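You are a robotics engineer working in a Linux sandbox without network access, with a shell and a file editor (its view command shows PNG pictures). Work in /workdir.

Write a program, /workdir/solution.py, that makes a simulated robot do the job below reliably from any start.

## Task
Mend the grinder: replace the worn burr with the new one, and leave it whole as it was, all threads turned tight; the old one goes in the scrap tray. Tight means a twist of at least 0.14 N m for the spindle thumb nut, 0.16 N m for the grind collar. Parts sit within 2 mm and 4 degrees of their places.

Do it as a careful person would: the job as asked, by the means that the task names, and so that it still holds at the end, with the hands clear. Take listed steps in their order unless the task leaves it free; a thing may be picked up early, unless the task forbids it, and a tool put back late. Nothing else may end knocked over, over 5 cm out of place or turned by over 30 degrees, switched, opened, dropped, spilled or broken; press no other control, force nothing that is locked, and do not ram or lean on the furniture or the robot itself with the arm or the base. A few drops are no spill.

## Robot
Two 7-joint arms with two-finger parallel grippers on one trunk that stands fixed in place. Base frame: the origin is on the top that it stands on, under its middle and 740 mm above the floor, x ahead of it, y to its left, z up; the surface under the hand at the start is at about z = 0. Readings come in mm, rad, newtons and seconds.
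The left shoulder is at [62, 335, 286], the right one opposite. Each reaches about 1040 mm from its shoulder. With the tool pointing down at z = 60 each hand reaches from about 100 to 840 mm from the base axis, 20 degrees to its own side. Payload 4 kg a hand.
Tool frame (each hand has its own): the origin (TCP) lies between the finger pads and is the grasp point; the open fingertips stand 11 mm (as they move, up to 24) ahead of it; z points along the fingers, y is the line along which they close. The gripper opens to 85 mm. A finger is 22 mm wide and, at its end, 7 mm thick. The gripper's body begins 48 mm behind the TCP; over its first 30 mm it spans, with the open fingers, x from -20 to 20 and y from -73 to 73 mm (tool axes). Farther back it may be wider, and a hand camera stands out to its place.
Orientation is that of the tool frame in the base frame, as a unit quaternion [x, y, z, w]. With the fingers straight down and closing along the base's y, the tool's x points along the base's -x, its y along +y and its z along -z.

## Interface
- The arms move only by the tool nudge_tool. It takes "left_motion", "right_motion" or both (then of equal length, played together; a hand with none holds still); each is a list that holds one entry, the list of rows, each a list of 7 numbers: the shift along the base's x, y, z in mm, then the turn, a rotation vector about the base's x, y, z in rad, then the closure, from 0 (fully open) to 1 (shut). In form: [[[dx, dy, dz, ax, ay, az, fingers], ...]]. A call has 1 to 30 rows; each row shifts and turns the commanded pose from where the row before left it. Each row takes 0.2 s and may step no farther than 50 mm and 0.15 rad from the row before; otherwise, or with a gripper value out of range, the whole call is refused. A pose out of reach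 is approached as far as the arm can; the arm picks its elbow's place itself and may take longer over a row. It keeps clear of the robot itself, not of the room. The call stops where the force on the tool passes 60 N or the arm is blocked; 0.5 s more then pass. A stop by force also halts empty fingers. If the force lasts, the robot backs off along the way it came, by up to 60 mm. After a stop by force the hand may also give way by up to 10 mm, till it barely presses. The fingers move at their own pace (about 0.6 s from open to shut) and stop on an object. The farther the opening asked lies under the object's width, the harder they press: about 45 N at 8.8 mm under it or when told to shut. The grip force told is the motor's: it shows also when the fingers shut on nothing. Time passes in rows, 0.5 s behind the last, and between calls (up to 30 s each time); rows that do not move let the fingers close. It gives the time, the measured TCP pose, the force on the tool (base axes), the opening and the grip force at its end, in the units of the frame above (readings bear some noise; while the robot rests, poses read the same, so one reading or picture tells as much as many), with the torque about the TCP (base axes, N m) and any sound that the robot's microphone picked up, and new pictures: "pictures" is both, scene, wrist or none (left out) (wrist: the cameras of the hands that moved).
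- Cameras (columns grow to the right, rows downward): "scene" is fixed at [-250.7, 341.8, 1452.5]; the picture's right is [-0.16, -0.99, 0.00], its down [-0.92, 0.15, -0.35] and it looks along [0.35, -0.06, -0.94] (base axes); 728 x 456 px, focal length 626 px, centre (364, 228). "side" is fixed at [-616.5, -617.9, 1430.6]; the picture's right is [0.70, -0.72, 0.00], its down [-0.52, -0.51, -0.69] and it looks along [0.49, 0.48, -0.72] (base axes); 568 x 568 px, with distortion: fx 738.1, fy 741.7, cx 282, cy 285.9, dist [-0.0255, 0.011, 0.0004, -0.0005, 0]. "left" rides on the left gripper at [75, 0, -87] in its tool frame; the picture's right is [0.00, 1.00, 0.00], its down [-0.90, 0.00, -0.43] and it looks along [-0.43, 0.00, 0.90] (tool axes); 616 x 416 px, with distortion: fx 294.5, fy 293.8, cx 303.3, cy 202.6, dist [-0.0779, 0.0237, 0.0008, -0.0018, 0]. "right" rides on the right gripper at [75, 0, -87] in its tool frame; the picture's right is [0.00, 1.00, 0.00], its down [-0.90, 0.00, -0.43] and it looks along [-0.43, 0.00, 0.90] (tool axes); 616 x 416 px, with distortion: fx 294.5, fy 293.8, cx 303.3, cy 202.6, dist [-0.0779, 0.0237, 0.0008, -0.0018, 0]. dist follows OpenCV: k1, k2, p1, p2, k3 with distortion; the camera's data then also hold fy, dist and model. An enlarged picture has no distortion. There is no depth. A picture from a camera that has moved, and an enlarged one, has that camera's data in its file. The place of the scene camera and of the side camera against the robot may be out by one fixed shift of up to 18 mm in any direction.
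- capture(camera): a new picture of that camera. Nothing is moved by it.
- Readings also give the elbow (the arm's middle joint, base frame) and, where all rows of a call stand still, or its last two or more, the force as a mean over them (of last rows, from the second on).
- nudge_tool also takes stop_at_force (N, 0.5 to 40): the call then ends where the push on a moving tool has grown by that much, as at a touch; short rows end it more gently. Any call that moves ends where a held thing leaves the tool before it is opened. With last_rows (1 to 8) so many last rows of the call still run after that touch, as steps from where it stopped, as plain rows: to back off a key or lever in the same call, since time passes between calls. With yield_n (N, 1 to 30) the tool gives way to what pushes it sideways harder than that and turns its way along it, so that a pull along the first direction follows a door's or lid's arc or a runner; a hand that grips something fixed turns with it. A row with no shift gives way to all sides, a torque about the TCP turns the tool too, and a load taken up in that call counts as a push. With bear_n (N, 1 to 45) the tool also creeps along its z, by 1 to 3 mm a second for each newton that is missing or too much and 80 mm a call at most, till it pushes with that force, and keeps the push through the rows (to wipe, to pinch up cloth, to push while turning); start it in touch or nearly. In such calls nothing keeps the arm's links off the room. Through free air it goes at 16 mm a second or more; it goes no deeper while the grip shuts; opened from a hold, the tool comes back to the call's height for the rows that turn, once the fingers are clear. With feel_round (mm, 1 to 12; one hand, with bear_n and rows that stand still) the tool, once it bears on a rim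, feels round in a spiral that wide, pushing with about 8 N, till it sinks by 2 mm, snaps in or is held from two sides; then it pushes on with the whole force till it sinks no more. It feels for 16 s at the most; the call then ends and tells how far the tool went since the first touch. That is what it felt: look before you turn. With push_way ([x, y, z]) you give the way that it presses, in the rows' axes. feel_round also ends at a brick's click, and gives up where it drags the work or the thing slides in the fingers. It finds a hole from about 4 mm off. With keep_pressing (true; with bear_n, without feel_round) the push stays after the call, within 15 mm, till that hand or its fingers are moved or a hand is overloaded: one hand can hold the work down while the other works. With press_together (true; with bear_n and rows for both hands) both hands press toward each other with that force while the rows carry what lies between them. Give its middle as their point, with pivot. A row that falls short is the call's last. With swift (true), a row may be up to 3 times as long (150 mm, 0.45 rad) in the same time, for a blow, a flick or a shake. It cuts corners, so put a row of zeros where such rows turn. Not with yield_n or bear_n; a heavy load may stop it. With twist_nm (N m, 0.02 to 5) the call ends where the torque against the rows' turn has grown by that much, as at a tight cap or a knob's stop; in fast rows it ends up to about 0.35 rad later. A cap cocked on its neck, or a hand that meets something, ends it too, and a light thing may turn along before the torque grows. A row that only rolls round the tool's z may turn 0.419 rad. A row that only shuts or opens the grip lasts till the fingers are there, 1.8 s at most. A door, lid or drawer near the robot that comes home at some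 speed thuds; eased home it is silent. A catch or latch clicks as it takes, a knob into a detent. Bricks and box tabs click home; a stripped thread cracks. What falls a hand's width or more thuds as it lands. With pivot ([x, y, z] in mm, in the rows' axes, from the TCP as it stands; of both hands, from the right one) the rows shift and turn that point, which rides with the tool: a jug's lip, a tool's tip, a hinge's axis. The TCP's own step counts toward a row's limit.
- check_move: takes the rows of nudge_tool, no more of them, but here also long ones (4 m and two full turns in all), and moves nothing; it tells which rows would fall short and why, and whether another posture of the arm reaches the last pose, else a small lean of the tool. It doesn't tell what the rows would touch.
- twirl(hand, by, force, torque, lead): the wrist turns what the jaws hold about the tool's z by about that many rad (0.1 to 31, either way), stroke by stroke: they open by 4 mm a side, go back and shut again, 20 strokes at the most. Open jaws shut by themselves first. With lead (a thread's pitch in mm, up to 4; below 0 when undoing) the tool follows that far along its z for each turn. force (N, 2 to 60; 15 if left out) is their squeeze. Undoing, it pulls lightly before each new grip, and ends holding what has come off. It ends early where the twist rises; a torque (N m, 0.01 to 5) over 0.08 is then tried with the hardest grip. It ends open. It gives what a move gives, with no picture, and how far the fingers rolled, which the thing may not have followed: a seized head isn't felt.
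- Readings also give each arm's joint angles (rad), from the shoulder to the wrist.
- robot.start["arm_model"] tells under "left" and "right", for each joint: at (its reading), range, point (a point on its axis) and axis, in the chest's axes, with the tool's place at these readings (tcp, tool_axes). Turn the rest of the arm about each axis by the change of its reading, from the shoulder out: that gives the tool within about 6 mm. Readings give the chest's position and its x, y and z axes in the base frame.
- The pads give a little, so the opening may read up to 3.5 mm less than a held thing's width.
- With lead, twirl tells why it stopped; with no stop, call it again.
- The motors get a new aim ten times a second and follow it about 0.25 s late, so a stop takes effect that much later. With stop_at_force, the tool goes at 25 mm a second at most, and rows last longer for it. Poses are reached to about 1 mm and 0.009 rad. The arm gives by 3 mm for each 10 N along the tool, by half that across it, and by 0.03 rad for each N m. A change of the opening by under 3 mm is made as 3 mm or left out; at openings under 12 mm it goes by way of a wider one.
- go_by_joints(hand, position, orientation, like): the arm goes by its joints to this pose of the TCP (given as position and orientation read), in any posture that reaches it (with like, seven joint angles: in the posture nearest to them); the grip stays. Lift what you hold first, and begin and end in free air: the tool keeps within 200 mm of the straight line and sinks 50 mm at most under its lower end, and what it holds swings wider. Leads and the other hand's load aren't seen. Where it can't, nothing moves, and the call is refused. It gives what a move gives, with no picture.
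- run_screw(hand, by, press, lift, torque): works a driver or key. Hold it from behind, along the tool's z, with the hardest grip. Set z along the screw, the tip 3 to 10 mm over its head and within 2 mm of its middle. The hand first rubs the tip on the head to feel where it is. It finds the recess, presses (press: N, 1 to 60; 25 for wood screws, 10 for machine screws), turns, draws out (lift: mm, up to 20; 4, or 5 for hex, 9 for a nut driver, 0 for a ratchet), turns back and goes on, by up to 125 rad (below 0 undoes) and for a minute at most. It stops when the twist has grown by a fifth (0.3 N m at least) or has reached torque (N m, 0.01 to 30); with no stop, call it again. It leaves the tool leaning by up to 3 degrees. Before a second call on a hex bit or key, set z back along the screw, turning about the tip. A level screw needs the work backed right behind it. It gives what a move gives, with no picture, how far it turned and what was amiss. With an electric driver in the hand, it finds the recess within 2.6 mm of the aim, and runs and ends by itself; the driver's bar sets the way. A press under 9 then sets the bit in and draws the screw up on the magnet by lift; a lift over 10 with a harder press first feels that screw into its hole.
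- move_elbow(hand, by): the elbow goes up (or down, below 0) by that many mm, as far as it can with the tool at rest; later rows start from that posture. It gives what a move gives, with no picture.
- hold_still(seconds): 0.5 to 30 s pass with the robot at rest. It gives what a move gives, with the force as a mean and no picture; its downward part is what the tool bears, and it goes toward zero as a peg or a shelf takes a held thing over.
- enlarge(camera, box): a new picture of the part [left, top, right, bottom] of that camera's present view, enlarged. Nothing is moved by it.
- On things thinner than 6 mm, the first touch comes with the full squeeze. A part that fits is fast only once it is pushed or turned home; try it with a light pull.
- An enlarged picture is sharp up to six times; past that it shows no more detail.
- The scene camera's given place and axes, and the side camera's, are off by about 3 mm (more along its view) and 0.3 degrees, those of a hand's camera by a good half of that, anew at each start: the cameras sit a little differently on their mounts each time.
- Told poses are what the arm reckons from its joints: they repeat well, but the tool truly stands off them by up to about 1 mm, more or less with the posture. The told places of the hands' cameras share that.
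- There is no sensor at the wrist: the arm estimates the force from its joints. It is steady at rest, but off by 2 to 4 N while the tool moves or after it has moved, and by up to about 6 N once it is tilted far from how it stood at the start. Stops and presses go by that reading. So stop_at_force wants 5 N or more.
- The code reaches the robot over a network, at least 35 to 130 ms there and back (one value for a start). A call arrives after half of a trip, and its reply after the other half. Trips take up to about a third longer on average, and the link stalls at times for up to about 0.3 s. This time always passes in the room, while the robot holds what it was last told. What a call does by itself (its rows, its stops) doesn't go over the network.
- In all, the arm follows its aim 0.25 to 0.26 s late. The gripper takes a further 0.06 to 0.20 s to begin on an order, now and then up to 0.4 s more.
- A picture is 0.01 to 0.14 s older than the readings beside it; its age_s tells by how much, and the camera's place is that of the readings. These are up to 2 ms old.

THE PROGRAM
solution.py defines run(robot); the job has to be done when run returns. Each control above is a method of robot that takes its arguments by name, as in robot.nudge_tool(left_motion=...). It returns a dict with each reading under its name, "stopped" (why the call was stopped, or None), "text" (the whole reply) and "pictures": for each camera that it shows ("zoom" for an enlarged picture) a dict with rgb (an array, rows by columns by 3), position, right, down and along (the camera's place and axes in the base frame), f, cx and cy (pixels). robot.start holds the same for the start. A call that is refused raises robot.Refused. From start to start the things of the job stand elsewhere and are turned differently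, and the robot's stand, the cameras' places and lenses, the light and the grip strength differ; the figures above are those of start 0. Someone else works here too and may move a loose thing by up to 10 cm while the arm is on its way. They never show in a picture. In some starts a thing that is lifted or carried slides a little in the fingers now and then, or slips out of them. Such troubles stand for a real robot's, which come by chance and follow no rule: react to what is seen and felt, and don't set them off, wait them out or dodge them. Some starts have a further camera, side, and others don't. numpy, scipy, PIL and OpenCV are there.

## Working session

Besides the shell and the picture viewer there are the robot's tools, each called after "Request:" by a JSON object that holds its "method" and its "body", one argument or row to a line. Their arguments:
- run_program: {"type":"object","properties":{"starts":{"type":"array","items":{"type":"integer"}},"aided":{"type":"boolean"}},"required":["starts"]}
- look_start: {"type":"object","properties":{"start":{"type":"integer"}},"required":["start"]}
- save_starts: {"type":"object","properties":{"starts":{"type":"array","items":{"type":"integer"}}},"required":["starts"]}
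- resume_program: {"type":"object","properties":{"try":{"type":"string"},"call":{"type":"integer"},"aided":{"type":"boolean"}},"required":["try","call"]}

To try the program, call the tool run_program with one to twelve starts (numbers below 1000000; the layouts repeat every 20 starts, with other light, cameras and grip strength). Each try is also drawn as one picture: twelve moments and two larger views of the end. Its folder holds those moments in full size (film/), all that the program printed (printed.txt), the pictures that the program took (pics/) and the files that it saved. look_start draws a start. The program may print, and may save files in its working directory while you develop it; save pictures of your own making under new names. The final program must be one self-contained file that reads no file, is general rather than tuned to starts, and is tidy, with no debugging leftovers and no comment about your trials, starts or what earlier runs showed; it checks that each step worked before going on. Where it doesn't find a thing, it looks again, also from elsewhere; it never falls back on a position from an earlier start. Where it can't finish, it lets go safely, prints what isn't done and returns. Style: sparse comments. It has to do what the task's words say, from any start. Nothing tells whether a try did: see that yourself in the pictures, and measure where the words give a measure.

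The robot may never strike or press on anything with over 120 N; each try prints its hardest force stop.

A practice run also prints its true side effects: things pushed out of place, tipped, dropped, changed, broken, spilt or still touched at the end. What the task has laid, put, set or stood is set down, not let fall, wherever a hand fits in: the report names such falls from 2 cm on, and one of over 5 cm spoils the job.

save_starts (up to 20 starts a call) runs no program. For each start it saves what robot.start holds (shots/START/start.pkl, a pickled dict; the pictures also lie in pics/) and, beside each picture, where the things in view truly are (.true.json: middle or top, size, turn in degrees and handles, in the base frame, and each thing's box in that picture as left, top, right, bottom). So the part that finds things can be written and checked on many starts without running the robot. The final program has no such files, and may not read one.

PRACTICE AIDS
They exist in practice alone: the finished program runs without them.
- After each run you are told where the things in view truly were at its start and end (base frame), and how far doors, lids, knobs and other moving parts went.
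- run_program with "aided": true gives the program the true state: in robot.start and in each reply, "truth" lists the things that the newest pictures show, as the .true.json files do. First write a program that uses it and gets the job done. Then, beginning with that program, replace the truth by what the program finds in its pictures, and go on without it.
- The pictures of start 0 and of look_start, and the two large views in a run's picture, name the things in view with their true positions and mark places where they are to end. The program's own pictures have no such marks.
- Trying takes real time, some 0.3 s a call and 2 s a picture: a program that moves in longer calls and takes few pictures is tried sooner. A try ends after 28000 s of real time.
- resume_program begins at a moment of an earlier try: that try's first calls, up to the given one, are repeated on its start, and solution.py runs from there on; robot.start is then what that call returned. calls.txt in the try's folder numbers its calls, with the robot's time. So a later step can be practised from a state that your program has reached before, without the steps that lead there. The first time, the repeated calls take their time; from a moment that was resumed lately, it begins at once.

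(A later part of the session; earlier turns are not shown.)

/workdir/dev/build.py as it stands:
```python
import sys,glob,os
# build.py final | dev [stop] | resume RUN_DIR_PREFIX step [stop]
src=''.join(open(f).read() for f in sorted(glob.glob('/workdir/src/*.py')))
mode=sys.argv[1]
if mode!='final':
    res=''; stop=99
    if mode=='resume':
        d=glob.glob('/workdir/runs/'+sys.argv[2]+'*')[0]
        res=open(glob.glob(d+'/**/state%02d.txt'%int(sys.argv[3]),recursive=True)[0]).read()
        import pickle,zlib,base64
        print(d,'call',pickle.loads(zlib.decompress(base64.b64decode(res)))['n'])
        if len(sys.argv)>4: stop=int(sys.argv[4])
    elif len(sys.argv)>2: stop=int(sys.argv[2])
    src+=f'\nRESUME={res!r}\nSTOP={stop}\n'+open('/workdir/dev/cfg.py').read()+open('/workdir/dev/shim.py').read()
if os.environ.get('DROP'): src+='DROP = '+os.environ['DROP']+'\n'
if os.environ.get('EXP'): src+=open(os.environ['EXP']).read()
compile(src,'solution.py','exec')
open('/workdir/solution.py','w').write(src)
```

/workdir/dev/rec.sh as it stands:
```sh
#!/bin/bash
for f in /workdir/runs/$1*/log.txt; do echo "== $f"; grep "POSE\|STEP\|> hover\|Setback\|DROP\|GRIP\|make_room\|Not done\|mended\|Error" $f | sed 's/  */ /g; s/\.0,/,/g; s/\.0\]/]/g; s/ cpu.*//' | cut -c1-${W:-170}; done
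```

```bash
cd /workdir && cat src/a_vision.py && cat src/c_table.py
```

```text
"""Replace the worn burr of a coffee grinder. Lengths are in mm, angles in rad."""
from contextlib import suppress
from dataclasses import dataclass, field
from functools import cached_property, lru_cache
from itertools import product

import cv2
import numpy as np
from scipy import ndimage
from scipy.optimize import least_squares, minimize
from scipy.spatial.transform import Rotation

UP = np.array([0.0, 0.0, 1.0])
CELL = 4.0
GRID = np.stack(np.mgrid[-400:1000:CELL, -900:900:CELL], -1)
TRAY_SIDES = np.array([130.0, 100.0])
TRAY_FLOOR = 4.0
PLAY = 18.0  # between the open fingers and a part


@dataclass(eq=False)
class Part:
    """A turned part; heights count from its foot."""

    name: str
    profile: tuple  # radius and height of each corner of its section
    seat: float  # height of the foot in the whole grinder
    face: float  # height of the face by which it is measured
    circles: tuple  # radius and height over that face
    waist: float = 0.0  # height of its widest band
    width: float = 0.0  # between the fingers
    grip: float = 0.0  # height of the TCP
    entry: float = 0.0  # how deep it goes in or over what lies below
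    lead: float = 0.0
    turns: float = 0.0
    tight: float = 0.0  # N m
    state: str = "fitted"  # or held, loose, lost
    foot: np.ndarray = None
    axis: np.ndarray = field(default_factory=UP.copy)

    def __post_init__(self):
        self.radius, self.height = np.max(self.profile, axis=0)
        self.opening = self.width + PLAY
        self.thread = self.lead * self.turns

    @property
    def middle(self):
        return self.foot + self.waist * self.axis

    def points(self):
        a = unit(np.cross(self.axis, np.eye(3)[np.abs(self.axis).argmin()]))
        ring = level(np.linspace(0, 2 * np.pi, 24)).T @ [a, np.cross(self.axis, a)]
        return np.vstack([self.foot + z * self.axis + r * ring for r, z in self.profile])


def grinder_parts():
    burr = dict(profile=((4.75, 0), (16, 0), (16, 9), (9.5, 22), (4.75, 22)),
                seat=126, face=22, circles=((9.5, 0), (4.75, 0), (16, -13)),
                waist=6, width=32, grip=26.5, entry=32)
    return [
        Part("lid", ((0, 0), (24.5, 0), (24.5, 6), (29.3, 6), (29.3, 13), (10.5, 13.5), (10.5, 27), (0, 28)),
             seat=201, face=13.5, circles=((27.7, 0), (29.3, -1.5)),
             waist=10, width=22, grip=39, entry=6),
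        Part("hopper", ((15, 0), (17.7, 0), (17.7, 6), (29, 6), (29, 56), (26, 56), (26, 9), (15, 9)),
             seat=151, face=56, circles=((29, 0), (26, 0)),
             waist=31, width=58, grip=49, entry=6),
        Part("collar", ((26.2, 0), (29.5, 0), (29.5, 36), (19.5, 36), (19, 29.5), (26.2, 29.5)),
             seat=121, face=36, circles=((29.65, -0.8), (28.5, 0), (19.95, 0)),
             waist=18, width=59.2, grip=27, entry=25, lead=1.5, turns=3, tight=0.16),
        Part("ring", ((17, 0), (20.5, 0), (20.5, 5), (23.3, 5), (23.3, 21.3), (23, 27), (14, 27), (14, 21.3)),
             seat=123, face=27, circles=((23.3, -0.8), (22.2, 0), (14.65, 0), (13.65, -0.8)),
             waist=15, width=46.8, grip=31, entry=40),
        Part("nut", ((4.5, 0), (10.2, 0), (10.2, 15), (4.5, 15)),
             seat=148, face=15, circles=((10.15, 0), (4.35, 0)),
             waist=7.5, width=20, grip=27, entry=10, lead=1.25, turns=6, tight=0.14),
        Part("worn burr", **burr),
        Part("new burr", **burr, state="lost"),
    ]


class Setback(Exception):
    """A step went wrong."""


def unit(v):
    return v / np.linalg.norm(v, axis=-1, keepdims=True)


def at_height(point, z):
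    return np.array([point[0], point[1], z], float)


def apart(a, b):
    return np.linalg.norm(np.asarray(a)[..., :2] - np.asarray(b)[..., :2], axis=-1)


def level(angle):
    return np.array([np.cos(angle), np.sin(angle)])


def wrap(angle):
    return (angle + np.pi) % (2 * np.pi) - np.pi


def local(points, origin, ahead):
    return (np.asarray(points)[..., :2] - origin) @ np.array([ahead, [-ahead[1], ahead[0]]]).T


def cell_of(points):
    cells = np.rint((np.asarray(points)[..., :2] - GRID[0, 0]) / CELL).astype(int)
    return tuple(np.moveaxis(np.clip(cells, 0, np.array(GRID.shape[:2]) - 1), -1, 0))


def sample(image, pixels):
    return ndimage.map_coordinates(image, [pixels[..., 1], pixels[..., 0]], order=1)


def band_mean(plan, inner, outer):
    n = int(outer / CELL)
    r = np.hypot(*np.mgrid[-n:n + 1, -n:n + 1]) * CELL
    kernel = ((r >= inner) & (r <= outer)).astype(np.float32)
    return cv2.filter2D(plan, -1, kernel / kernel.sum())


class View:
    """A picture with its camera."""

    def __init__(self, picture, shift=0.0):
        self.rgb = np.array(picture["rgb"], np.float32)
        self.origin = np.array(picture["position"], float) + shift
        self.axes = np.array([picture["right"], picture["down"], picture["along"]], float)
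        self.f = np.array([picture["f"], picture.get("fy", picture["f"])], float)
        self.c = np.array([picture["cx"], picture["cy"]], float) - 0.5
        self.dist = np.array(picture.get("dist", np.zeros(5)), float)

    def project(self, points):
        d = (points - self.origin) @ self.axes.T
        x, y = (np.clip(d[..., i] / np.maximum(d[..., 2], 1e-3), -2, 2) for i in (0, 1))
        k1, k2, p1, p2, k3 = self.dist
        r2 = x * x + y * y
        k = 1 + r2 * (k1 + r2 * (k2 + r2 * k3))
        bent = [x * k + 2 * p1 * x * y + p2 * (r2 + 2 * x * x),
                y * k + p1 * (r2 + 2 * y * y) + 2 * p2 * x * y]
        return np.stack(bent, -1) * self.f + self.c

    def rays(self, pixels):
        if not len(pixels):
            return np.zeros((0, 3))
        xy = cv2.undistortPoints(((pixels - self.c) / self.f)[:, None], np.eye(3), self.dist)[:, 0]
        return np.c_[xy, np.ones(len(xy))] @ self.axes

    def hit(self, rays, z):
        return self.origin + rays * ((z - self.origin[2]) / rays[..., 2])[..., None]

    def plan(self, mask, z=0.0):
        """The mask as it falls on the grid at this height."""
        points = np.dstack([GRID, np.full(GRID.shape[:2], z)])
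        return sample(mask.astype(np.float32), self.project(points))

    @cached_property
    def colours(self):
        """Masks by hue, judged against the green of the table."""
        light = np.log(cv2.GaussianBlur(self.rgb, (0, 0), 0.7) + 4)
        red, blue = light[..., 0] - light[..., 1], light[..., 2] - light[..., 1]
        green = (red < -0.06) & (blue < -0.04)
        grey = light.mean(2)
        if green.any():
            red, blue, grey = (channel - np.median(channel[green]) for channel in (red, blue, grey))
        return {
            "table": green & (np.abs(red) < 0.15) & (np.abs(blue) < 0.15),
            "timber": (red > 0.42) & (red < 0.95) & (blue > -0.42) & (blue < 0.12),
            "gold": (red > 0.2) & (blue < -0.38),
            "red": (red > 0.85) & (blue > -0.25),
            "black": ~green & (grey < -0.5),
        }

    @cached_property
    def edges(self):
        """Rays through edge points, and through points a pixel along their edges."""
        image = cv2.GaussianBlur(np.sqrt(self.rgb + 8), (0, 0), 1.0 if self.dist.any() else 1.5)
        gx, gy = (cv2.Sobel(image, cv2.CV_32F, i, 1 - i) / 8 for i in (1, 0))
        a, b = (gx * gx - gy * gy).sum(2), 2 * (gx * gy).sum(2)
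        size = np.sqrt(((gx * gx + gy * gy).sum(2) + np.hypot(a, b)) / 2)
        least = max(4 * np.percentile(size, 30), 0.06)
        v, u = np.nonzero(size > least)
        angle = np.arctan2(b[v, u], a[v, u]) / 2
        across = np.c_[np.cos(angle), np.sin(angle)]
        pixels, middle = np.c_[u, v].astype(float), size[v, u]
        low, high = (sample(size, pixels + s * across) for s in (-1, 1))
        flank = np.minimum(*(sample(size, pixels + s * across) for s in (-3, 3)))
        crest = (middle > low) & (middle >= high) & (middle - flank > 0.7 * least)
        offset = 0.5 * (low - high) / np.minimum(low + high - 2 * middle, -1e-9)
        pixels = (pixels + across * offset[:, None])[crest]
        return self.rays(pixels), self.rays(pixels + across[crest, ::-1] * [-1, 1])

    def blobs(self, colour, z, radius):
        """Likely middles of round patches of a colour that have table around them."""
        plan = self.plan(self.colours[colour], z)
        table = band_mean(self.plan(self.colours["table"], z), 1.5 * radius, 3.5 * radius)
        score = band_mean(plan, 0, 0.9 * radius) - 2 * band_mean(plan, 1.5 * radius, 2.2 * radius)
        score *= np.minimum(table / 0.4, 1)
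        score = cv2.GaussianBlur(score, (0, 0), 1)
        peaks = (score == ndimage.maximum_filter(score, 13)) & (score > 0.15)
        return list(zip(GRID[peaks], score[peaks]))

    def trays(self):
        """Middle and long axis of each red patch that has the size of the tray."""
        plan = (self.plan(self.colours["red"], 22) > 0.5).astype(np.uint8)
        for outline in cv2.findContours(plan, cv2.RETR_EXTERNAL, cv2.CHAIN_APPROX_NONE)[0]:
            corners = GRID[0, 0] + CELL * cv2.boxPoints(cv2.minAreaRect(outline))[:, ::-1]
            short, long = sorted(np.diff(corners[:3], axis=0), key=np.linalg.norm)
            sides = np.linalg.norm([long, short], axis=1) + CELL
            if np.abs(sides - TRAY_SIDES).max() < 14 and cv2.contourArea(outline) * CELL**2 > 0.55 * sides.prod():
                yield corners.mean(0), unit(long)

    def circle_peaks(self, part, centre, reach):
        """Likely centres of the upright part's face near a point."""
        cell = max(0.4, 0.6 * np.linalg.norm(centre - self.origin) / self.f[0])
        half, n = int((reach + part.radius) / cell) + 5, int(part.radius / cell) + 4
        i, j = np.mgrid[-n:n + 1, -n:n + 1] * cell
        score = 0
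        for radius, rise in part.circles:
            first, second = ((self.hit(rays, centre[2] + rise) - centre)[:, :2] for rays in self.edges)
            cells, step = np.rint(first / cell).astype(int) + half, second - first
            inside = ((cells >= 0) & (cells <= 2 * half)).all(1)
            ring = np.exp(-0.5 * ((np.hypot(i, j) - radius) / (1.4 * cell)) ** 2) / (2 * np.pi * radius)
            angle = 2 * np.arctan2(step[:, 0], -step[:, 1])
            for wave in (np.cos, np.sin):
                votes = np.zeros((2 * half + 1,) * 2, np.float32)
                np.add.at(votes, tuple(cells[inside].T), (np.linalg.norm(step, axis=1) * wave(angle))[inside])
                score += cv2.filter2D(votes, -1, ring * wave(2 * np.arctan2(j, i)), borderType=cv2.BORDER_CONSTANT)
        offsets = np.stack(np.mgrid[-half:half + 1, -half:half + 1], -1) * cell
        peaks = (score == ndimage.maximum_filter(score, 7)) & (score > 0.2) & (apart(offsets, [0, 0]) <= reach)
        return [centre + at_height(offset, 0) for offset in offsets[peaks][np.argsort(-score[peaks])[:2]]]

    def fit_face(self, part, centre):
        """The centre of the face, with its height from its size, and how well edges bear it out."""
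        radii, rises = np.array(part.circles, float).T
        fine = max(0.45, np.linalg.norm(centre - self.origin) / self.f[0])
        near = apart(self.hit(self.edges[0], centre[2]), centre) < 2 * part.radius
        first, second = (rays[near] for rays in self.edges)

        def spokes(c, rays, which):
            return (self.hit(rays, c[2] + rises[which]) - c)[:, :2]

        def misfit(c, rays, which):
            return np.linalg.norm(spokes(c, rays, which), axis=1) - radii[which]

        for window in fine * np.array([3, 2.2, 1.6, 1.2, 1.2]):
            gaps = np.abs([misfit(centre, first, k) for k in range(len(radii))])
            which, gaps = gaps.argmin(0), gaps.min(0)
            d = spokes(centre, first, which)
            use = (gaps < window) & (np.abs((unit(d) * unit(spokes(centre, second, which) - d)).sum(1)) < 0.65)
            if use.sum() < 15:
                return centre, 0.0
            centre = least_squares(misfit, centre, args=(first[use], which[use]), loss="cauchy", f_scale=window / 2).x
        sectors = np.zeros((len(radii), 36))
        sector = np.floor(np.arctan2(*d.T) / np.pi * 18).astype(int)
        np.maximum.at(sectors, (which[use], sector[use]), 1 - 0.3 * gaps[use] / window)
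        return centre, sectors.mean()

    def find_face(self, part, centre, reach):
        starts = centre + np.outer(np.linspace(-7, 7, 5), unit(self.origin - centre))
        peaks = [peak for start in starts for peak in self.circle_peaks(part, start, reach)]
        return max((self.fit_face(part, peak) for peak in peaks), key=lambda fit: fit[1], default=(centre, 0.0))


def likely_places(views, colour, z, radius):
    """Places of a round, coloured thing on which the views agree; the likeliest first."""
    found = [blob for view in views for blob in view.blobs(colour, z, radius)]
    places = []
    while found:
        weights = [sum(s * s for q, s in found if apart(p, q) < 35) for p, _ in found]
        best = found[int(np.argmax(weights))][0]
        points, scores = zip(*[(q, s) for q, s in found if apart(best, q) < 35])
        places.append(np.average(points, 0, np.power(scores, 4)))
        found = [(q, s) for q, s in found if apart(best, q) >= 35]
    return places


@lru_cache(None)
def visible_lines(profile, side, height):
    """Points and tangents of the edges that a turned shape shows to an eye at (side, 0, height)."""
    lines = []
    for (r, z), (s, w) in zip(profile, profile[1:] + profile[:1]):
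        lines += [(*(r * level(a)), z, *level(a + np.pi / 2), 0) for a in np.linspace(0, 2 * np.pi, int(2 * r))]
        cosine = (r + (s - r) * (height - z) / (w - z)) / max(side, 1) if w > z + 2 else 1
        for a in (np.arccos(cosine), -np.arccos(cosine)) if abs(cosine) < 1 else ():
            low, high = np.array([[*(r * level(a)), z], [*(s * level(a)), w]])
            lines += [(*p, *unit(high - low)) for p in np.linspace(low, high, int((w - z) / 3) + 2)[1:-1]]
    points, tangents = np.hsplit(np.array(lines), 2)
    solid = cv2.erode(cv2.fillPoly(np.zeros((300, 300), np.uint8), [np.int32(4 * np.array(profile) + 4)], 1), None)
    sight = points[:, None] + unit([side, 0, height] - points)[:, None] * np.arange(1, 70)[:, None]
    r, z = (np.clip(4 * v + 4.5, 0, 299).astype(int) for v in (apart(sight, [0, 0]), sight[..., 2]))
    seen = ~solid[z, r].any(1)
    return points[seen], tangents[seen]


class Sighting:
    """Scores poses of a part by how near its lines fall to edges of like slope in a view."""

    def __init__(self, view, part, place):
        self.view, self.part = view, part
        self.pixel = np.linalg.norm(place - view.origin) / view.f[0]
        first, second = (view.project(view.origin + rays) for rays in view.edges)
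        slopes = np.arctan2(*(second - first).T)
        blank = np.ones((12, *view.rgb.shape[:2]), np.uint8)
        for k, layer in enumerate(blank):
            layer[self.index(first[np.abs(np.sin(slopes - k * np.pi / 12)) < 0.36])] = 0
        self.gaps = np.array([cv2.distanceTransform(layer, cv2.DIST_L2, 3) for layer in blank])
        self.gaps[:, [0, -1]] = self.gaps[:, :, [0, -1]] = 99

    def index(self, pixels):
        return tuple(np.clip(pixels[..., 1 - i] + 0.5, 0, self.view.rgb.shape[i] - 1).astype(int) for i in (0, 1))

    def match(self, middle, axis, slack, shifts=0):
        foot = middle - self.part.waist * axis
        eye = self.view.origin - foot
        side = unit(eye - (eye @ axis) * axis)
        frame = np.array([side, np.cross(axis, side), axis])
        points, tangents = visible_lines(self.part.profile, *np.round(frame[::2] @ eye / 8) * 8)
        first, second = (self.view.project(foot + p @ frame) for p in (points, points + tangents))
        layers = np.rint(np.arctan2(*(second - first).T) / np.pi * 12).astype(int) % 12
        return 1 / (1 + (self.gaps[(layers, *self.index(first + shifts))] * (self.pixel / slack)) ** 2) - 0.3


def find_pose(part, views, place, reach=26):
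    """Middle and axis of a part that lies anyhow near a place, and how well the views bear that out."""
    sightings = [Sighting(view, part, place) for view in views]
    step = 1 + part.radius / 15
    middles = place + np.mgrid[-reach:reach:step, -reach:reach:step, -reach:reach:2 * step].reshape(3, -1).T
    z = np.linspace(-1, 1, 240)
    axes = np.c_[(np.sqrt(1 - z * z) * level(2.4 * np.arange(len(z)))).T, z]
    scores = 0
    for s in sightings:
        pixels = s.view.project(middles) - s.view.project(place)
        shifts, index = np.unique(np.rint(pixels * s.pixel / step) * step / s.pixel, axis=0, return_inverse=True)
        scores += np.array([s.match(place, axis, 0.7 * step, shifts[:, None]).sum(1) for axis in axes])[:, index.ravel()]

    def cost(x, slack):
        return -sum(s.match(x[:3], unit(x[3:]), slack).sum() for s in sightings)

    def refine(x):
        for slack in (1.6, 0.8, 0.5):
            options = dict(initial_simplex=x + 2 * slack * np.eye(7, 6), maxfev=150)
            x = minimize(cost, x, (slack,), "Nelder-Mead", options=options).x
        return x

    fits = []
    for _ in range(8):
        i, j = np.unravel_index(scores.argmax(), scores.shape)
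        fits.append(refine(np.r_[middles[j], axes[i] * part.radius]))
        scores[axes @ axes[i] > 0.9] = -np.inf
    best = min(fits, key=lambda x: cost(x, 0.5))
    end_for_end = refine(np.r_[best[:3] + (part.height - 2 * part.waist) * unit(best[3:]), -best[3:]])
    middle, axis = np.split(min(best, end_for_end, key=lambda x: cost(x, 0.5)), 2)
    return middle, unit(axis), np.mean([s.match(middle, unit(axis), 0.5).mean() for s in sightings])


TALL = 280.0


class Table:
    """A map of the table top."""

    def __init__(self, parts, hands):
        self.parts, self.hands = parts, hands
        self.seen_bare = np.zeros(GRID.shape[:2], bool)
        self.axis = None  # of the grinder
        self.front = None
        self.tray = None

    def note(self, view):
        """Adds to the map. The places of the high, fixed cameras are less sure."""
        bare = ndimage.binary_opening(view.plan(view.colours["table"]) > 0.7, iterations=2)
        self.seen_bare |= ndimage.binary_erosion(bare, iterations=5) if view.origin[2] > 750 else bare
        return view

    def note_tray(self, view):
        inland = self.edge_distance()
        for tray in view.trays():
            if inland[cell_of(tray[0])] > 30:
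                self.tray = tray
                return True
        return False

    def note_front(self, views):
        """The grinder's black foot plate stands out at its front."""
        black = np.mean([view.plan(view.colours["black"], 10) for view in views], axis=0)
        evidence = black - 2.0 * self.seen_bare
        self.front = max(map(level, np.arange(0, 2 * np.pi, 0.04)), key=lambda way: evidence[self.on_plate(GRID, 0, way)].sum())

    def on_plate(self, points, margin, front=None):
        place = local(points, self.axis, self.front if front is None else front)
        return (np.abs(place - [22, 0]) < np.array([92.5, 60]) + margin).all(-1)

    def in_tray(self, points, margin):
        return (np.abs(local(points, *self.tray)) < TRAY_SIDES / 2 + margin).all(-1)

    def ledges(self):
        """Places other than the table itself where a part may come to rest."""
        frame = np.array([self.front, [-self.front[1], self.front[0]]])
        places = [at_height(self.axis + [85, y] @ frame, 10) for y in (-28, 28)]
        if self.tray:
            places += [at_height(self.tray[0] + x * self.tray[1], TRAY_FLOOR) for x in (-24, 24)]
        return places + [at_height(self.axis + corner, 122) for corner in product((-24, 24), repeat=2)]

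    def likeliest_patch(self, unexplained, part, near):
        """The middle of the patch that is most like the part and belongs to nothing known."""
        patches = unexplained * (self.heights(margin=8, without=part) == 0)
        inner = band_mean(patches, 0, 0.9 * part.radius)
        score = inner - 1.5 * band_mean(patches, part.radius + 20, part.radius + 30) - apart(GRID, near) / 800
        score = cv2.GaussianBlur(score, (0, 0), 0.7) - (inner < 0.15)
        return GRID.reshape(-1, 2)[score.argmax()]

    def edge_distance(self):
        patches, count = ndimage.label(self.seen_bare)
        sizes = ndimage.sum_labels(self.seen_bare, patches, range(count + 1))
        cells = np.argwhere(sizes[patches] > 0.1 * sizes.max())[:, ::-1]
        table = cv2.fillConvexPoly(np.zeros(patches.shape, np.uint8), cv2.convexHull(cells), 1)
        return ndimage.distance_transform_edt(table) * CELL

    def heights(self, margin=0, without=None):
        """How high things stand in each cell; what is neither known nor seen bare counts as tall."""
        mast = (np.abs(GRID - [-2, 0]) < [78, 27]).all(-1)
        things = [(apart(GRID, [0, 0]) < 48, 97), (mast, 97)]
        hidden = [apart(GRID, hand.shoulder) < 110 for hand in self.hands]
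        if self.axis is not None:
            out = apart(GRID, self.axis)
            things += [(out < 6, 158), (out < 26, 128)]
            things += [(out < part.radius + 1, part.seat + part.height + part.entry * (part.state == "lost"))
                       for part in self.parts if part.state in ("fitted", "lost") and part is not without]
            hidden.append(out < 150)
            if self.front is not None:
                place = local(GRID, self.axis, self.front)
                things += [(self.on_plate(GRID, 0), 11), (np.linalg.norm(place, 4, axis=-1) < 53, 122),
                           ((np.abs(place - [65, 0]) < [28, 13]).all(-1), 100)]
        if self.tray:
            things += [(self.in_tray(GRID, 0), TRAY_FLOOR), (self.in_tray(GRID, 2) & ~self.in_tray(GRID, -7), 26)]
        for part in self.parts:
            if part.state == "loose":
                out = apart(GRID, part.middle) - apart(part.points(), part.middle).max()
                hidden.append(out < 25)
                if part is not without:
                    things.append((out < 1, part.points()[:, 2].max()))
        heights = np.max([area * height for area, height in things], axis=0)
        known = self.seen_bare | np.any(hidden, axis=0) | ndimage.binary_dilation(heights > 0, iterations=6)
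        heights[ndimage.binary_opening(~known, np.ones((11, 11))) | (self.edge_distance() == 0)] = TALL
        heights = ndimage.maximum_filter(heights, 2 * int(margin / CELL) + 1)
        pole, idle_hand = ([-30, 0], 30), (self.hands[1].at, 85)
        for foot, radius in [pole, idle_hand] + [(hand.shoulder, 70) for hand in self.hands]:
            heights[apart(GRID, foot) < radius] = 900
        return heights


def clearance(heights, pose, outline):
    points = pose[0] + pose[1].apply(outline)
    return (points[:, 2] - heights[cell_of(points)]).min()


def room_around(blocked):
    return ndimage.distance_transform_edt(~blocked) * CELL
```

```bash
cd /workdir && cat dev/shim.py dev/cfg.py; cat dev/insp.py
```

```text
# ---- dev shim ----
import pickle, base64, zlib, time, traceback, builtins
np.set_printoptions(suppress=True, precision=2, linewidth=250)
NAMES = {'timber hopper lid': 'lid', 'amber bean hopper': 'hopper', 'grind collar': 'collar', 'outer burr ring': 'ring', 'spindle thumb nut': 'nut', 'worn burr': 'worn burr', 'new burr': 'new burr', 'scrap tray': 'tray', 'decaf grinder body': 'body', 'grinder leaflet': 'leaflet'}
def log(*a):
    with open('log.txt', 'a') as f: builtins.print(*a, file=f)
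SAID = []
def print(*a):
    SAID.append(a)
    if SAID.count(a) > (1 if 'not to be found' in a[0] else 30): log(*a); builtins.print('dev abort', *a); raise SystemError
    log(*a); builtins.print(' '.join(map(str, a))[:90])
class Spy:
    def __init__(s, robot, n=0):
        s._r, s.start, s.n, s.t, s.known, s.Refused = robot, robot.start, n, 0, {}, robot.Refused
        s.truth(robot.start); SPY.append(s); s.fuse = None; s.busy = False; s.drops = 0; s.rng = np.random.default_rng()
    def truth(s, r):
        for t in r.get('truth', []) or []:
            n = NAMES.get(t['name'])
            if not n: continue
            v = (t['centre'], t['tilt'], t['yaw'])
            o = s.known.get(n)
            if o is None or np.abs(np.subtract(o[0], v[0])).max() > 0.5 or abs(o[1] - v[1]) > 1:
                log('        TRUTH', n, *v); s.known[n] = v
    def __getattr__(s, name):
        def call(**k):
            job = s.__dict__.get('job'); hd = job and job.hand
            if DROP and name == 'nudge_tool' and hd:
                if not (hd.held and hd.held.state == 'held'): s.fuse = None
                elif len(k) == 1 and not s.busy:
                    if s.fuse is None: s.fuse = s.rng.integers(1, 20) if s.rng.random() < DROP and s.drops < 1 else 9999
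                    key = hd.name + '_motion'; rows = k[key][0]
                    if s.fuse < len(rows):
                        s.busy = True; s.drops += 1; shut = rows[0][6]; wide = max(1 - (hd.width + 5) / 85, 0)
                        log('DROP', hd.held.name)
                        s.nudge_tool(**{key: [rows[:max(s.fuse - 2, 0)] + [r[:6] + [wide] for r in rows[max(s.fuse - 2, 0):s.fuse + 1]]]})
                        r = s.nudge_tool(**{key: [[[0] * 6 + [shut]]]})
                        s.busy = False; s.fuse = 9999
                        return dict(r, stopped='dropped for practice')
                    s.fuse -= len(rows)
            s.n += 1
            r = getattr(s._r, name)(**k)
            s.t = r.get('t', s.t)
            h = next((x for x in ('left', 'right') if x + '_motion' in k), k.get('hand'))
            extra = [l for l in r['text'].split('\n') if not l.startswith(('left_', 'right_', 'chest', 't:', 'stops so', 'truth')) and 'joints allow' not in l]
            if name == 'check_move':
                log(f'    #{s.n} check', r['text'][:300].replace('\n', ' | '))
            elif h:
                rows = np.array(k[h + '_motion'][0]) if h + '_motion' in k else np.zeros((1, 7))
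                sh = np.array([62, 335 if h == 'left' else -335])
                off = local(r[h + '_elbow'], sh, unit(np.array(r[h + '_position'][:2]) - sh))[1]
                log(f'    #{s.n} t{s.t:.1f} {h[0]} n{len(rows)} d{rows[:, :3].sum(0).round(1)} a{rows[:, 5].sum():.2f} o{85 - 85 * rows[-1, 6]:.0f}', {a: b for a, b in k.items() if 'motion' not in a} or '', '->', r[h + '_position'], 'w', r[h + '_width'], 'g', r[h + '_gripper_force'], 'F', r[h + '_contact_force'], 'Mz', r[h + '_moment'][2], 'q7', r[h + '_joint angles'][6], 'el', round(off), [e[:150] for e in extra] or '')
            else:
                log(f'    #{s.n} t{s.t:.1f} {name}', k)
            s.truth(r)
            return r
        return call
def _show(v):
    if isinstance(v, Part): return v.name
    if isinstance(v, View): return 'view'
    if isinstance(v, (tuple, list)): return '(' + ' '.join(map(_show, v)) + ')'
    if isinstance(v, float): return f'{v:.2f}'
    if isinstance(v, np.ndarray) and v.size > 6: return '[..]'
    return str(v)
def _trace(cls, name, before=False):
    f = getattr(cls, name, None)
    if f is None: return
    def g(self, *a, **k):
        if before: log('  >', name, _show(a)[:100])
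        r = f(self, *a, **k)
        if not before or r is not None: log('  <', name, _show(a)[:100], '=', _show(r)[:300])
        return r
    setattr(cls, name, g)
for _n in TRACE_AFTER: _trace(Job, _n)
for _n in TRACE_BEFORE: _trace(Job, _n, True)
_trace(View, 'find_face')
_find_pose = find_pose; SPY = []
def find_pose(part, views, place):
    r = _find_pose(part, views, place); spy = SPY[0]; t = spy.known.get(part.name)
    c = r[0] + (part.height / 2 - part.waist) * r[1]
    log('  POSE', spy.n, part.name, 'at', place.round(), '->', c.round(1), 'tilt', round(np.degrees(np.arccos(r[1][2]))), 'head', round(np.degrees(np.arctan2(r[1][1], r[1][0]))), 'sup', round(r[2], 2), 'truth', t, 'err', t and round(np.linalg.norm(c - t[0]), 1))
    pickle.dump(dict(part=part.name, place=place, truth=t, r=r, views=[dict(rgb=v.rgb.astype(np.uint8), origin=v.origin, axes=v.axes, f=v.f, c=v.c, dist=v.dist) for v in views]), open(f'insp{spy.n:04d}.pkl', 'wb'))
    return r
_grip = Hand.grip
def _g(self, part, width, rest=0.0):
    if np.abs(self.now()[4:]).max() > 0.1 or rest: log('  GRIP', part.name, 'width', width, 'stance', self.now(), 'rest', round(rest, 2), 'joints', self.joints)
    return _grip(self, part, width, rest)
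Hand.grip = _g
def _state(job):
    return dict(parts=[dict(p.__dict__) for p in job.parts], table={k: v for k, v in job.table.__dict__.items() if k not in ('parts', 'hands')},
                hands=[{k: v for k, v in h.__dict__.items() if k not in ('robot', 'held', 'lens')} | {'lens': {k: (v if k != 'rgb' else v[..., :0]) for k, v in h.lens.__dict__.items()}} for h in job.hands], n=job.robot.n, cams=list(job.robot.start['pictures']))
def run(robot):
    spy = Spy(robot)
    first = 0
    if RESUME:
        st = pickle.loads(zlib.decompress(base64.b64decode(RESUME)))
        first, spy.n = st['step'], st['n']
        job = Job.__new__(Job); job.robot = spy; job.failed_grips = []
        job.parts = grinder_parts(); *job.covers, job.worn, job.new = job.parts
        for p, d in zip(job.parts, st['parts']):
            for k in STATE_FIELDS:
                if k in d: setattr(p, k, d[k])
        job.hands = []
        for d in st['hands']:
            h = Hand.__new__(Hand); h.__dict__.update(d); h.robot = spy; h.held = None; h.rest_pitch = 0
            h.lens = View.__new__(View); h.lens.__dict__.update(d['lens']); job.hands.append(h)
        job.table = Table(job.parts, job.hands); job.table.__dict__.update(st['table'])
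        spy.start = dict(robot.start, pictures=dict.fromkeys(st['cams']))
    else:
        job = Job(spy)
    spy.job = job; attempt = job.attempt; count = [first]; steps = job.steps()
    def wrapped(*a):
        log('STEP', count[0], steps[min(count[0], len(steps) - 1)][0], 'call', spy.n, 't', spy.t, 'cpu', round(time.process_time(), 1))
        open(f'state{count[0]:02d}.txt', 'w').write(base64.b64encode(zlib.compress(pickle.dumps(dict(_state(job), step=count[0])))).decode())
        if count[0] >= STOP: raise SystemError('stop')
        count[0] += 1; spy.drops = 0
        r = attempt(*a)
        if count[0] == 1: log('  camera', job.hand.camera_error, 'axis', job.table.axis, 'front yaw', job.table.front is not None and np.degrees(np.arctan2(job.table.front[0], -job.table.front[1])).round(), 'tray', job.table.tray, 'burr', job.new.foot)
        return r
    job.attempt = wrapped
    job.steps = lambda: steps[first:]
    try:
        if 'experiment' in globals(): experiment(job, spy)
        else: job.mend()
    except SystemError: pass
    except Exception: log(traceback.format_exc()); builtins.print(traceback.format_exc()[-400:])
    log('END call', spy.n, 't', spy.t, 'cpu', round(time.process_time(), 1))
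TRACE_AFTER = ['measure', 'choose_roll', 'tighten', 'sits_right', 'is_scrapped', 'landing']
TRACE_BEFORE = ['grasp', 'unscrew', 'screw_on', 'set_down', 'hover', 'put_on', 'park', 'pick_up', 'scrap', 'locate', 'fetch', 'inspect', 'make_room']
STATE_FIELDS = ['foot', 'state', 'axis']
DROP = 0
import sys,pickle,time; sys.path.insert(0,'dev')
from util import *
exec(open('/workdir/src/a_vision.py').read())
np.set_printoptions(suppress=True,precision=2,linewidth=200)
P={p.name:p for p in grinder_parts()}
def case(f):
    d=pickle.load(open(f,'rb')); vs=[]
    for w in d['views']:
        v=View.__new__(View); v.__dict__.update(w); v.rgb=v.rgb.astype(np.float32); vs.append(v)
    d['views']=vs; return d
def overlay(d,m,a,sc=.55,edges=True):
    part=P[d['part']]; ims=[]
    for v in d['views']:
        im=(255*(v.rgb/255)**0.6).astype(np.uint8)[...,::-1].copy()
        if edges:
            for u,w in np.rint(v.project(v.origin+v.edges[0])).astype(int): im[min(w,im.shape[0]-1),min(u,im.shape[1]-1)]=(255,255,0)
        foot=m-part.waist*a; eye=v.origin-foot; side=unit(eye-(eye@a)*a); fr=np.array([side,np.cross(a,side),a])
        for u,w in v.project(foot+visible_lines(part.profile,*np.round(fr[::2]@eye/8)*8)[0]@fr): cv2.circle(im,(round(u),round(w)),2,(0,0,255),-1)
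        ims.append(cv2.resize(im,(int(616*sc),int(416*sc)),interpolation=cv2.INTER_AREA))
    return np.hstack(ims)
if __name__=='__main__' and len(sys.argv)>1:
    rows=[]
    for a in sys.argv[1:]:
        r,n=a.split(':'); d=case(glob.glob('/workdir/runs/%s*/insp%04d.pkl'%(r,int(n)))[0]); rows.append(overlay(d,*d['r'][:2],.7 if len(sys.argv)<4 else .55))
    cv2.imwrite('/workdir/v/f.png',np.vstack(rows))
```

```bash
cd /workdir && python3 dev/build.py resume 023 8
```

```text
/workdir/runs/023_start45 call 457
```

Request:
{"method": "resume_program", "body": {
  "try": "023_start45",
  "call": 457,
  "aided": true
}}

```text
start 45: the program ran to its end; ended at 1638 s after 759 calls; force stops 0; side effects: none; picture: runs/025_start45/film.png
truly, at the start (base frame, mm): new burr middle [233.0, -6.0, 11.0], turned 176.0 degrees; amber bean hopper middle [341.0, 191.0, 179.0], turned -79.0 degrees; timber hopper lid middle [341.0, 191.0, 215.0], turned -79.0 degrees; grind collar middle [341.0, 191.0, 139.0], turned -79.0 degrees; decaf scrap top [407.0, -92.0, 4.0], turned -79.0 degrees; decaf grinder body middle [319.0, 187.0, 79.0], turned -79.0 degrees
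truly, at the end (base frame, mm): new burr middle [341.0, 191.0, 137.0], turned 139.0 degrees; outer burr ring middle [341.0, 191.0, 137.0], turned -91.0 degrees; amber bean hopper middle [341.0, 191.0, 179.0], turned -128.0 degrees; timber hopper lid middle [341.0, 191.0, 215.0], turned 52.0 degrees; grind collar middle [341.0, 191.0, 139.0], turned -169.0 degrees; worn burr middle [404.0, -96.0, 15.0], turned -105.0 degrees; decaf scrap top [407.0, -92.0, 4.0], turned -79.0 degrees; scrap tray middle [407.0, -92.0, 13.0], turned -79.0 degrees; decaf grinder body middle [319.0, 187.0, 79.0], turned -79.0 degrees
Setback: there is no way for the right arm
Setback: there is no way for the right arm
Setback: there is no way for the right arm
Setback: there is no way for the right arm
Setback: there is no way for the right arm
Setback: there is no way for the right arm
The grinder is mended.
```

```bash
cd /workdir; dev/rec.sh 025 | grep -v hover | head -90
```

```text
== /workdir/runs/025_start45/log.txt
STEP 8 fit the nut call 457 t 0
 POSE 473 nut at [408. 36. 9.] -> [423.6 4.9 33.9] tilt 120 head 101 sup 0.02 truth ([536, -152, 10], 90, 20.0) err 194.5
 POSE 494 nut at [ 536. -156. 9.] -> [ 536.4 -151.3 9.4] tilt 89 head 108 sup 0.39 truth ([536, -152, 10], 90, 20.0) err 1.0
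 GRIP nut width 20.4 stance [ 0.39 507.46 29.87 1.5 -0.37 -0.12] rest 0.98 joints [ 0.45 0.9 -0.26 1.54 0.71 0.98 0.79]
 POSE 532 nut at [223. 13. 9.] -> [225.8 12.4 7.4] tilt 2 head -76 sup 0.4 truth ([226, 12, 8], 180, -154.0) err 0.7
 POSE 576 nut at [224. 12. 9.] -> [224.1 12.6 7. ] tilt 178 head 89 sup 0.43 truth ([224, 12, 8], 180, -153.0) err 1.2
 GRIP nut width 20.4 stance [ 1.13 382.16 28.65 -1.54 0.08 0.18] rest 0.98 joints [ 0.79 0.68 -0.24 2.06 -0.09 0.46 -1.31]
 POSE 610 nut at [224. 12. 9.] -> [222. 18.3 9.4] tilt 90 head -45 sup 0.35 truth ([222, 18, 10], 90, -134.0) err 0.7
 GRIP nut width 20.4 stance [ 1.12 382.31 27.81 -1.9 0.41 0.42] rest 0.98 joints [ 0.27 0.85 -0.54 2.13 -0.52 0.38 -0.93]
STEP 9 fit the ring call 722 t 1053.9
 POSE 738 ring at [279. -60. 18.] -> [283.4 -58.9 23.3] tilt 85 head -37 sup 0.24 truth ([283, -58, 24], 90, -129.0) err 1.2
 POSE 756 ring at [284. -60. 18.] -> [283. -58.9 23.8] tilt 86 head -37 sup 0.24 truth ([283, -58, 24], 90, -129.0) err 0.9
Setback: there is no way for the right arm
 POSE 770 ring at [279. -60. 18.] -> [283.5 -58.9 23.5] tilt 85 head -37 sup 0.22 truth ([283, -58, 24], 90, -129.0) err 1.1
 POSE 788 ring at [284. -60. 18.] -> [283.1 -58.5 23.5] tilt 86 head -37 sup 0.26 truth ([283, -58, 24], 90, -129.0) err 0.7
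Setback: there is no way for the right arm
 POSE 802 ring at [279. -60. 18.] -> [283.4 -59.1 23.4] tilt 85 head -37 sup 0.23 truth ([283, -58, 24], 90, -129.0) err 1.3
 POSE 820 ring at [284. -60. 18.] -> [282.8 -58.6 23.1] tilt 86 head -37 sup 0.26 truth ([283, -58, 24], 90, -129.0) err 1.1
Setback: there is no way for the right arm
 POSE 834 ring at [279. -60. 18.] -> [283.3 -58.8 23.7] tilt 85 head -37 sup 0.22 truth ([283, -58, 24], 90, -129.0) err 0.9
 POSE 852 ring at [284. -60. 18.] -> [283.3 -58.7 23.9] tilt 86 head -37 sup 0.27 truth ([283, -58, 24], 90, -129.0) err 0.8
Setback: there is no way for the right arm
 POSE 866 ring at [279. -60. 18.] -> [283.7 -59.1 23.4] tilt 85 head -36 sup 0.21 truth ([283, -58, 24], 90, -129.0) err 1.4
 POSE 884 ring at [284. -60. 18.] -> [282.8 -58.7 23.5] tilt 86 head -37 sup 0.27 truth ([283, -58, 24], 90, -129.0) err 0.9
Setback: there is no way for the right arm
 POSE 898 ring at [279. -60. 18.] -> [283.5 -58.9 23.7] tilt 85 head -37 sup 0.22 truth ([283, -58, 24], 90, -129.0) err 1.1
 POSE 916 ring at [284. -60. 18.] -> [283.1 -59. 23.4] tilt 86 head -37 sup 0.27 truth ([283, -58, 24], 90, -129.0) err 1.2
Setback: there is no way for the right arm
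 POSE 930 ring at [279. -60. 18.] -> [283.6 -58.9 23.9] tilt 85 head -37 sup 0.23 truth ([283, -58, 24], 90, -129.0) err 1.1
 POSE 948 ring at [284. -60. 18.] -> [283. -58.5 24.2] tilt 89 head -39 sup 0.31 truth ([283, -58, 24], 90, -129.0) err 0.6
 GRIP ring width 46.6 stance [ 0.87 352.43 35.78 -1.55 0.37 0.46] rest 0.96 joints [ 0.91 0.89 0.74 2.06 -1.12 1.23 -0.06]
STEP 10 fit the collar call 993 t 1344.1
 POSE 1009 collar at [316. 40. 24.] -> [312.6 37.6 28.7] tilt 90 head -34 sup 0.35 truth ([313, 37, 29], 90, -124.0) err 0.8
 GRIP collar width 59.0 stance [ 0.97 447.44 38.18 -1.56 0.33 0.49] rest 0.98 joints [ 0.35 0.9 -0.38 1.72 -0.35 0.81 -0.94]
STEP 11 fit the hopper call 1090 t 1489.0
 POSE 1106 hopper at [548. -52. 28.] -> [561.8 -41.8 28.5] tilt 90 head -59 sup 0.33 truth ([562, -42, 28], 90, -149.0) err 0.5
 GRIP hopper width 58.0 stance [ 0.51 577.87 38.18 -1.55 0.5 0.3 ] rest 0.98 joints [ 0.04 1.09 -0.38 1.2 -0.26 1.07 -1.14]
STEP 12 fit the lid call 1148 t 1558.6
 POSE 1164 lid at [496. 48. 22.] -> [473.1 69.8 28.3] tilt 89 head -44 sup 0.29 truth ([473, 69, 29], 90, 45.0) err 1.0
 GRIP lid width 58.6 stance [ 0.77 575.23 37.86 -1.55 0.41 0.42] rest 0.97 joints [ 0.27 1.1 -0.46 1.21 -0.17 1.06 -1.19]
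STEP 13 check the scrap tray call 1208 t 1630.0
The grinder is mended.
```

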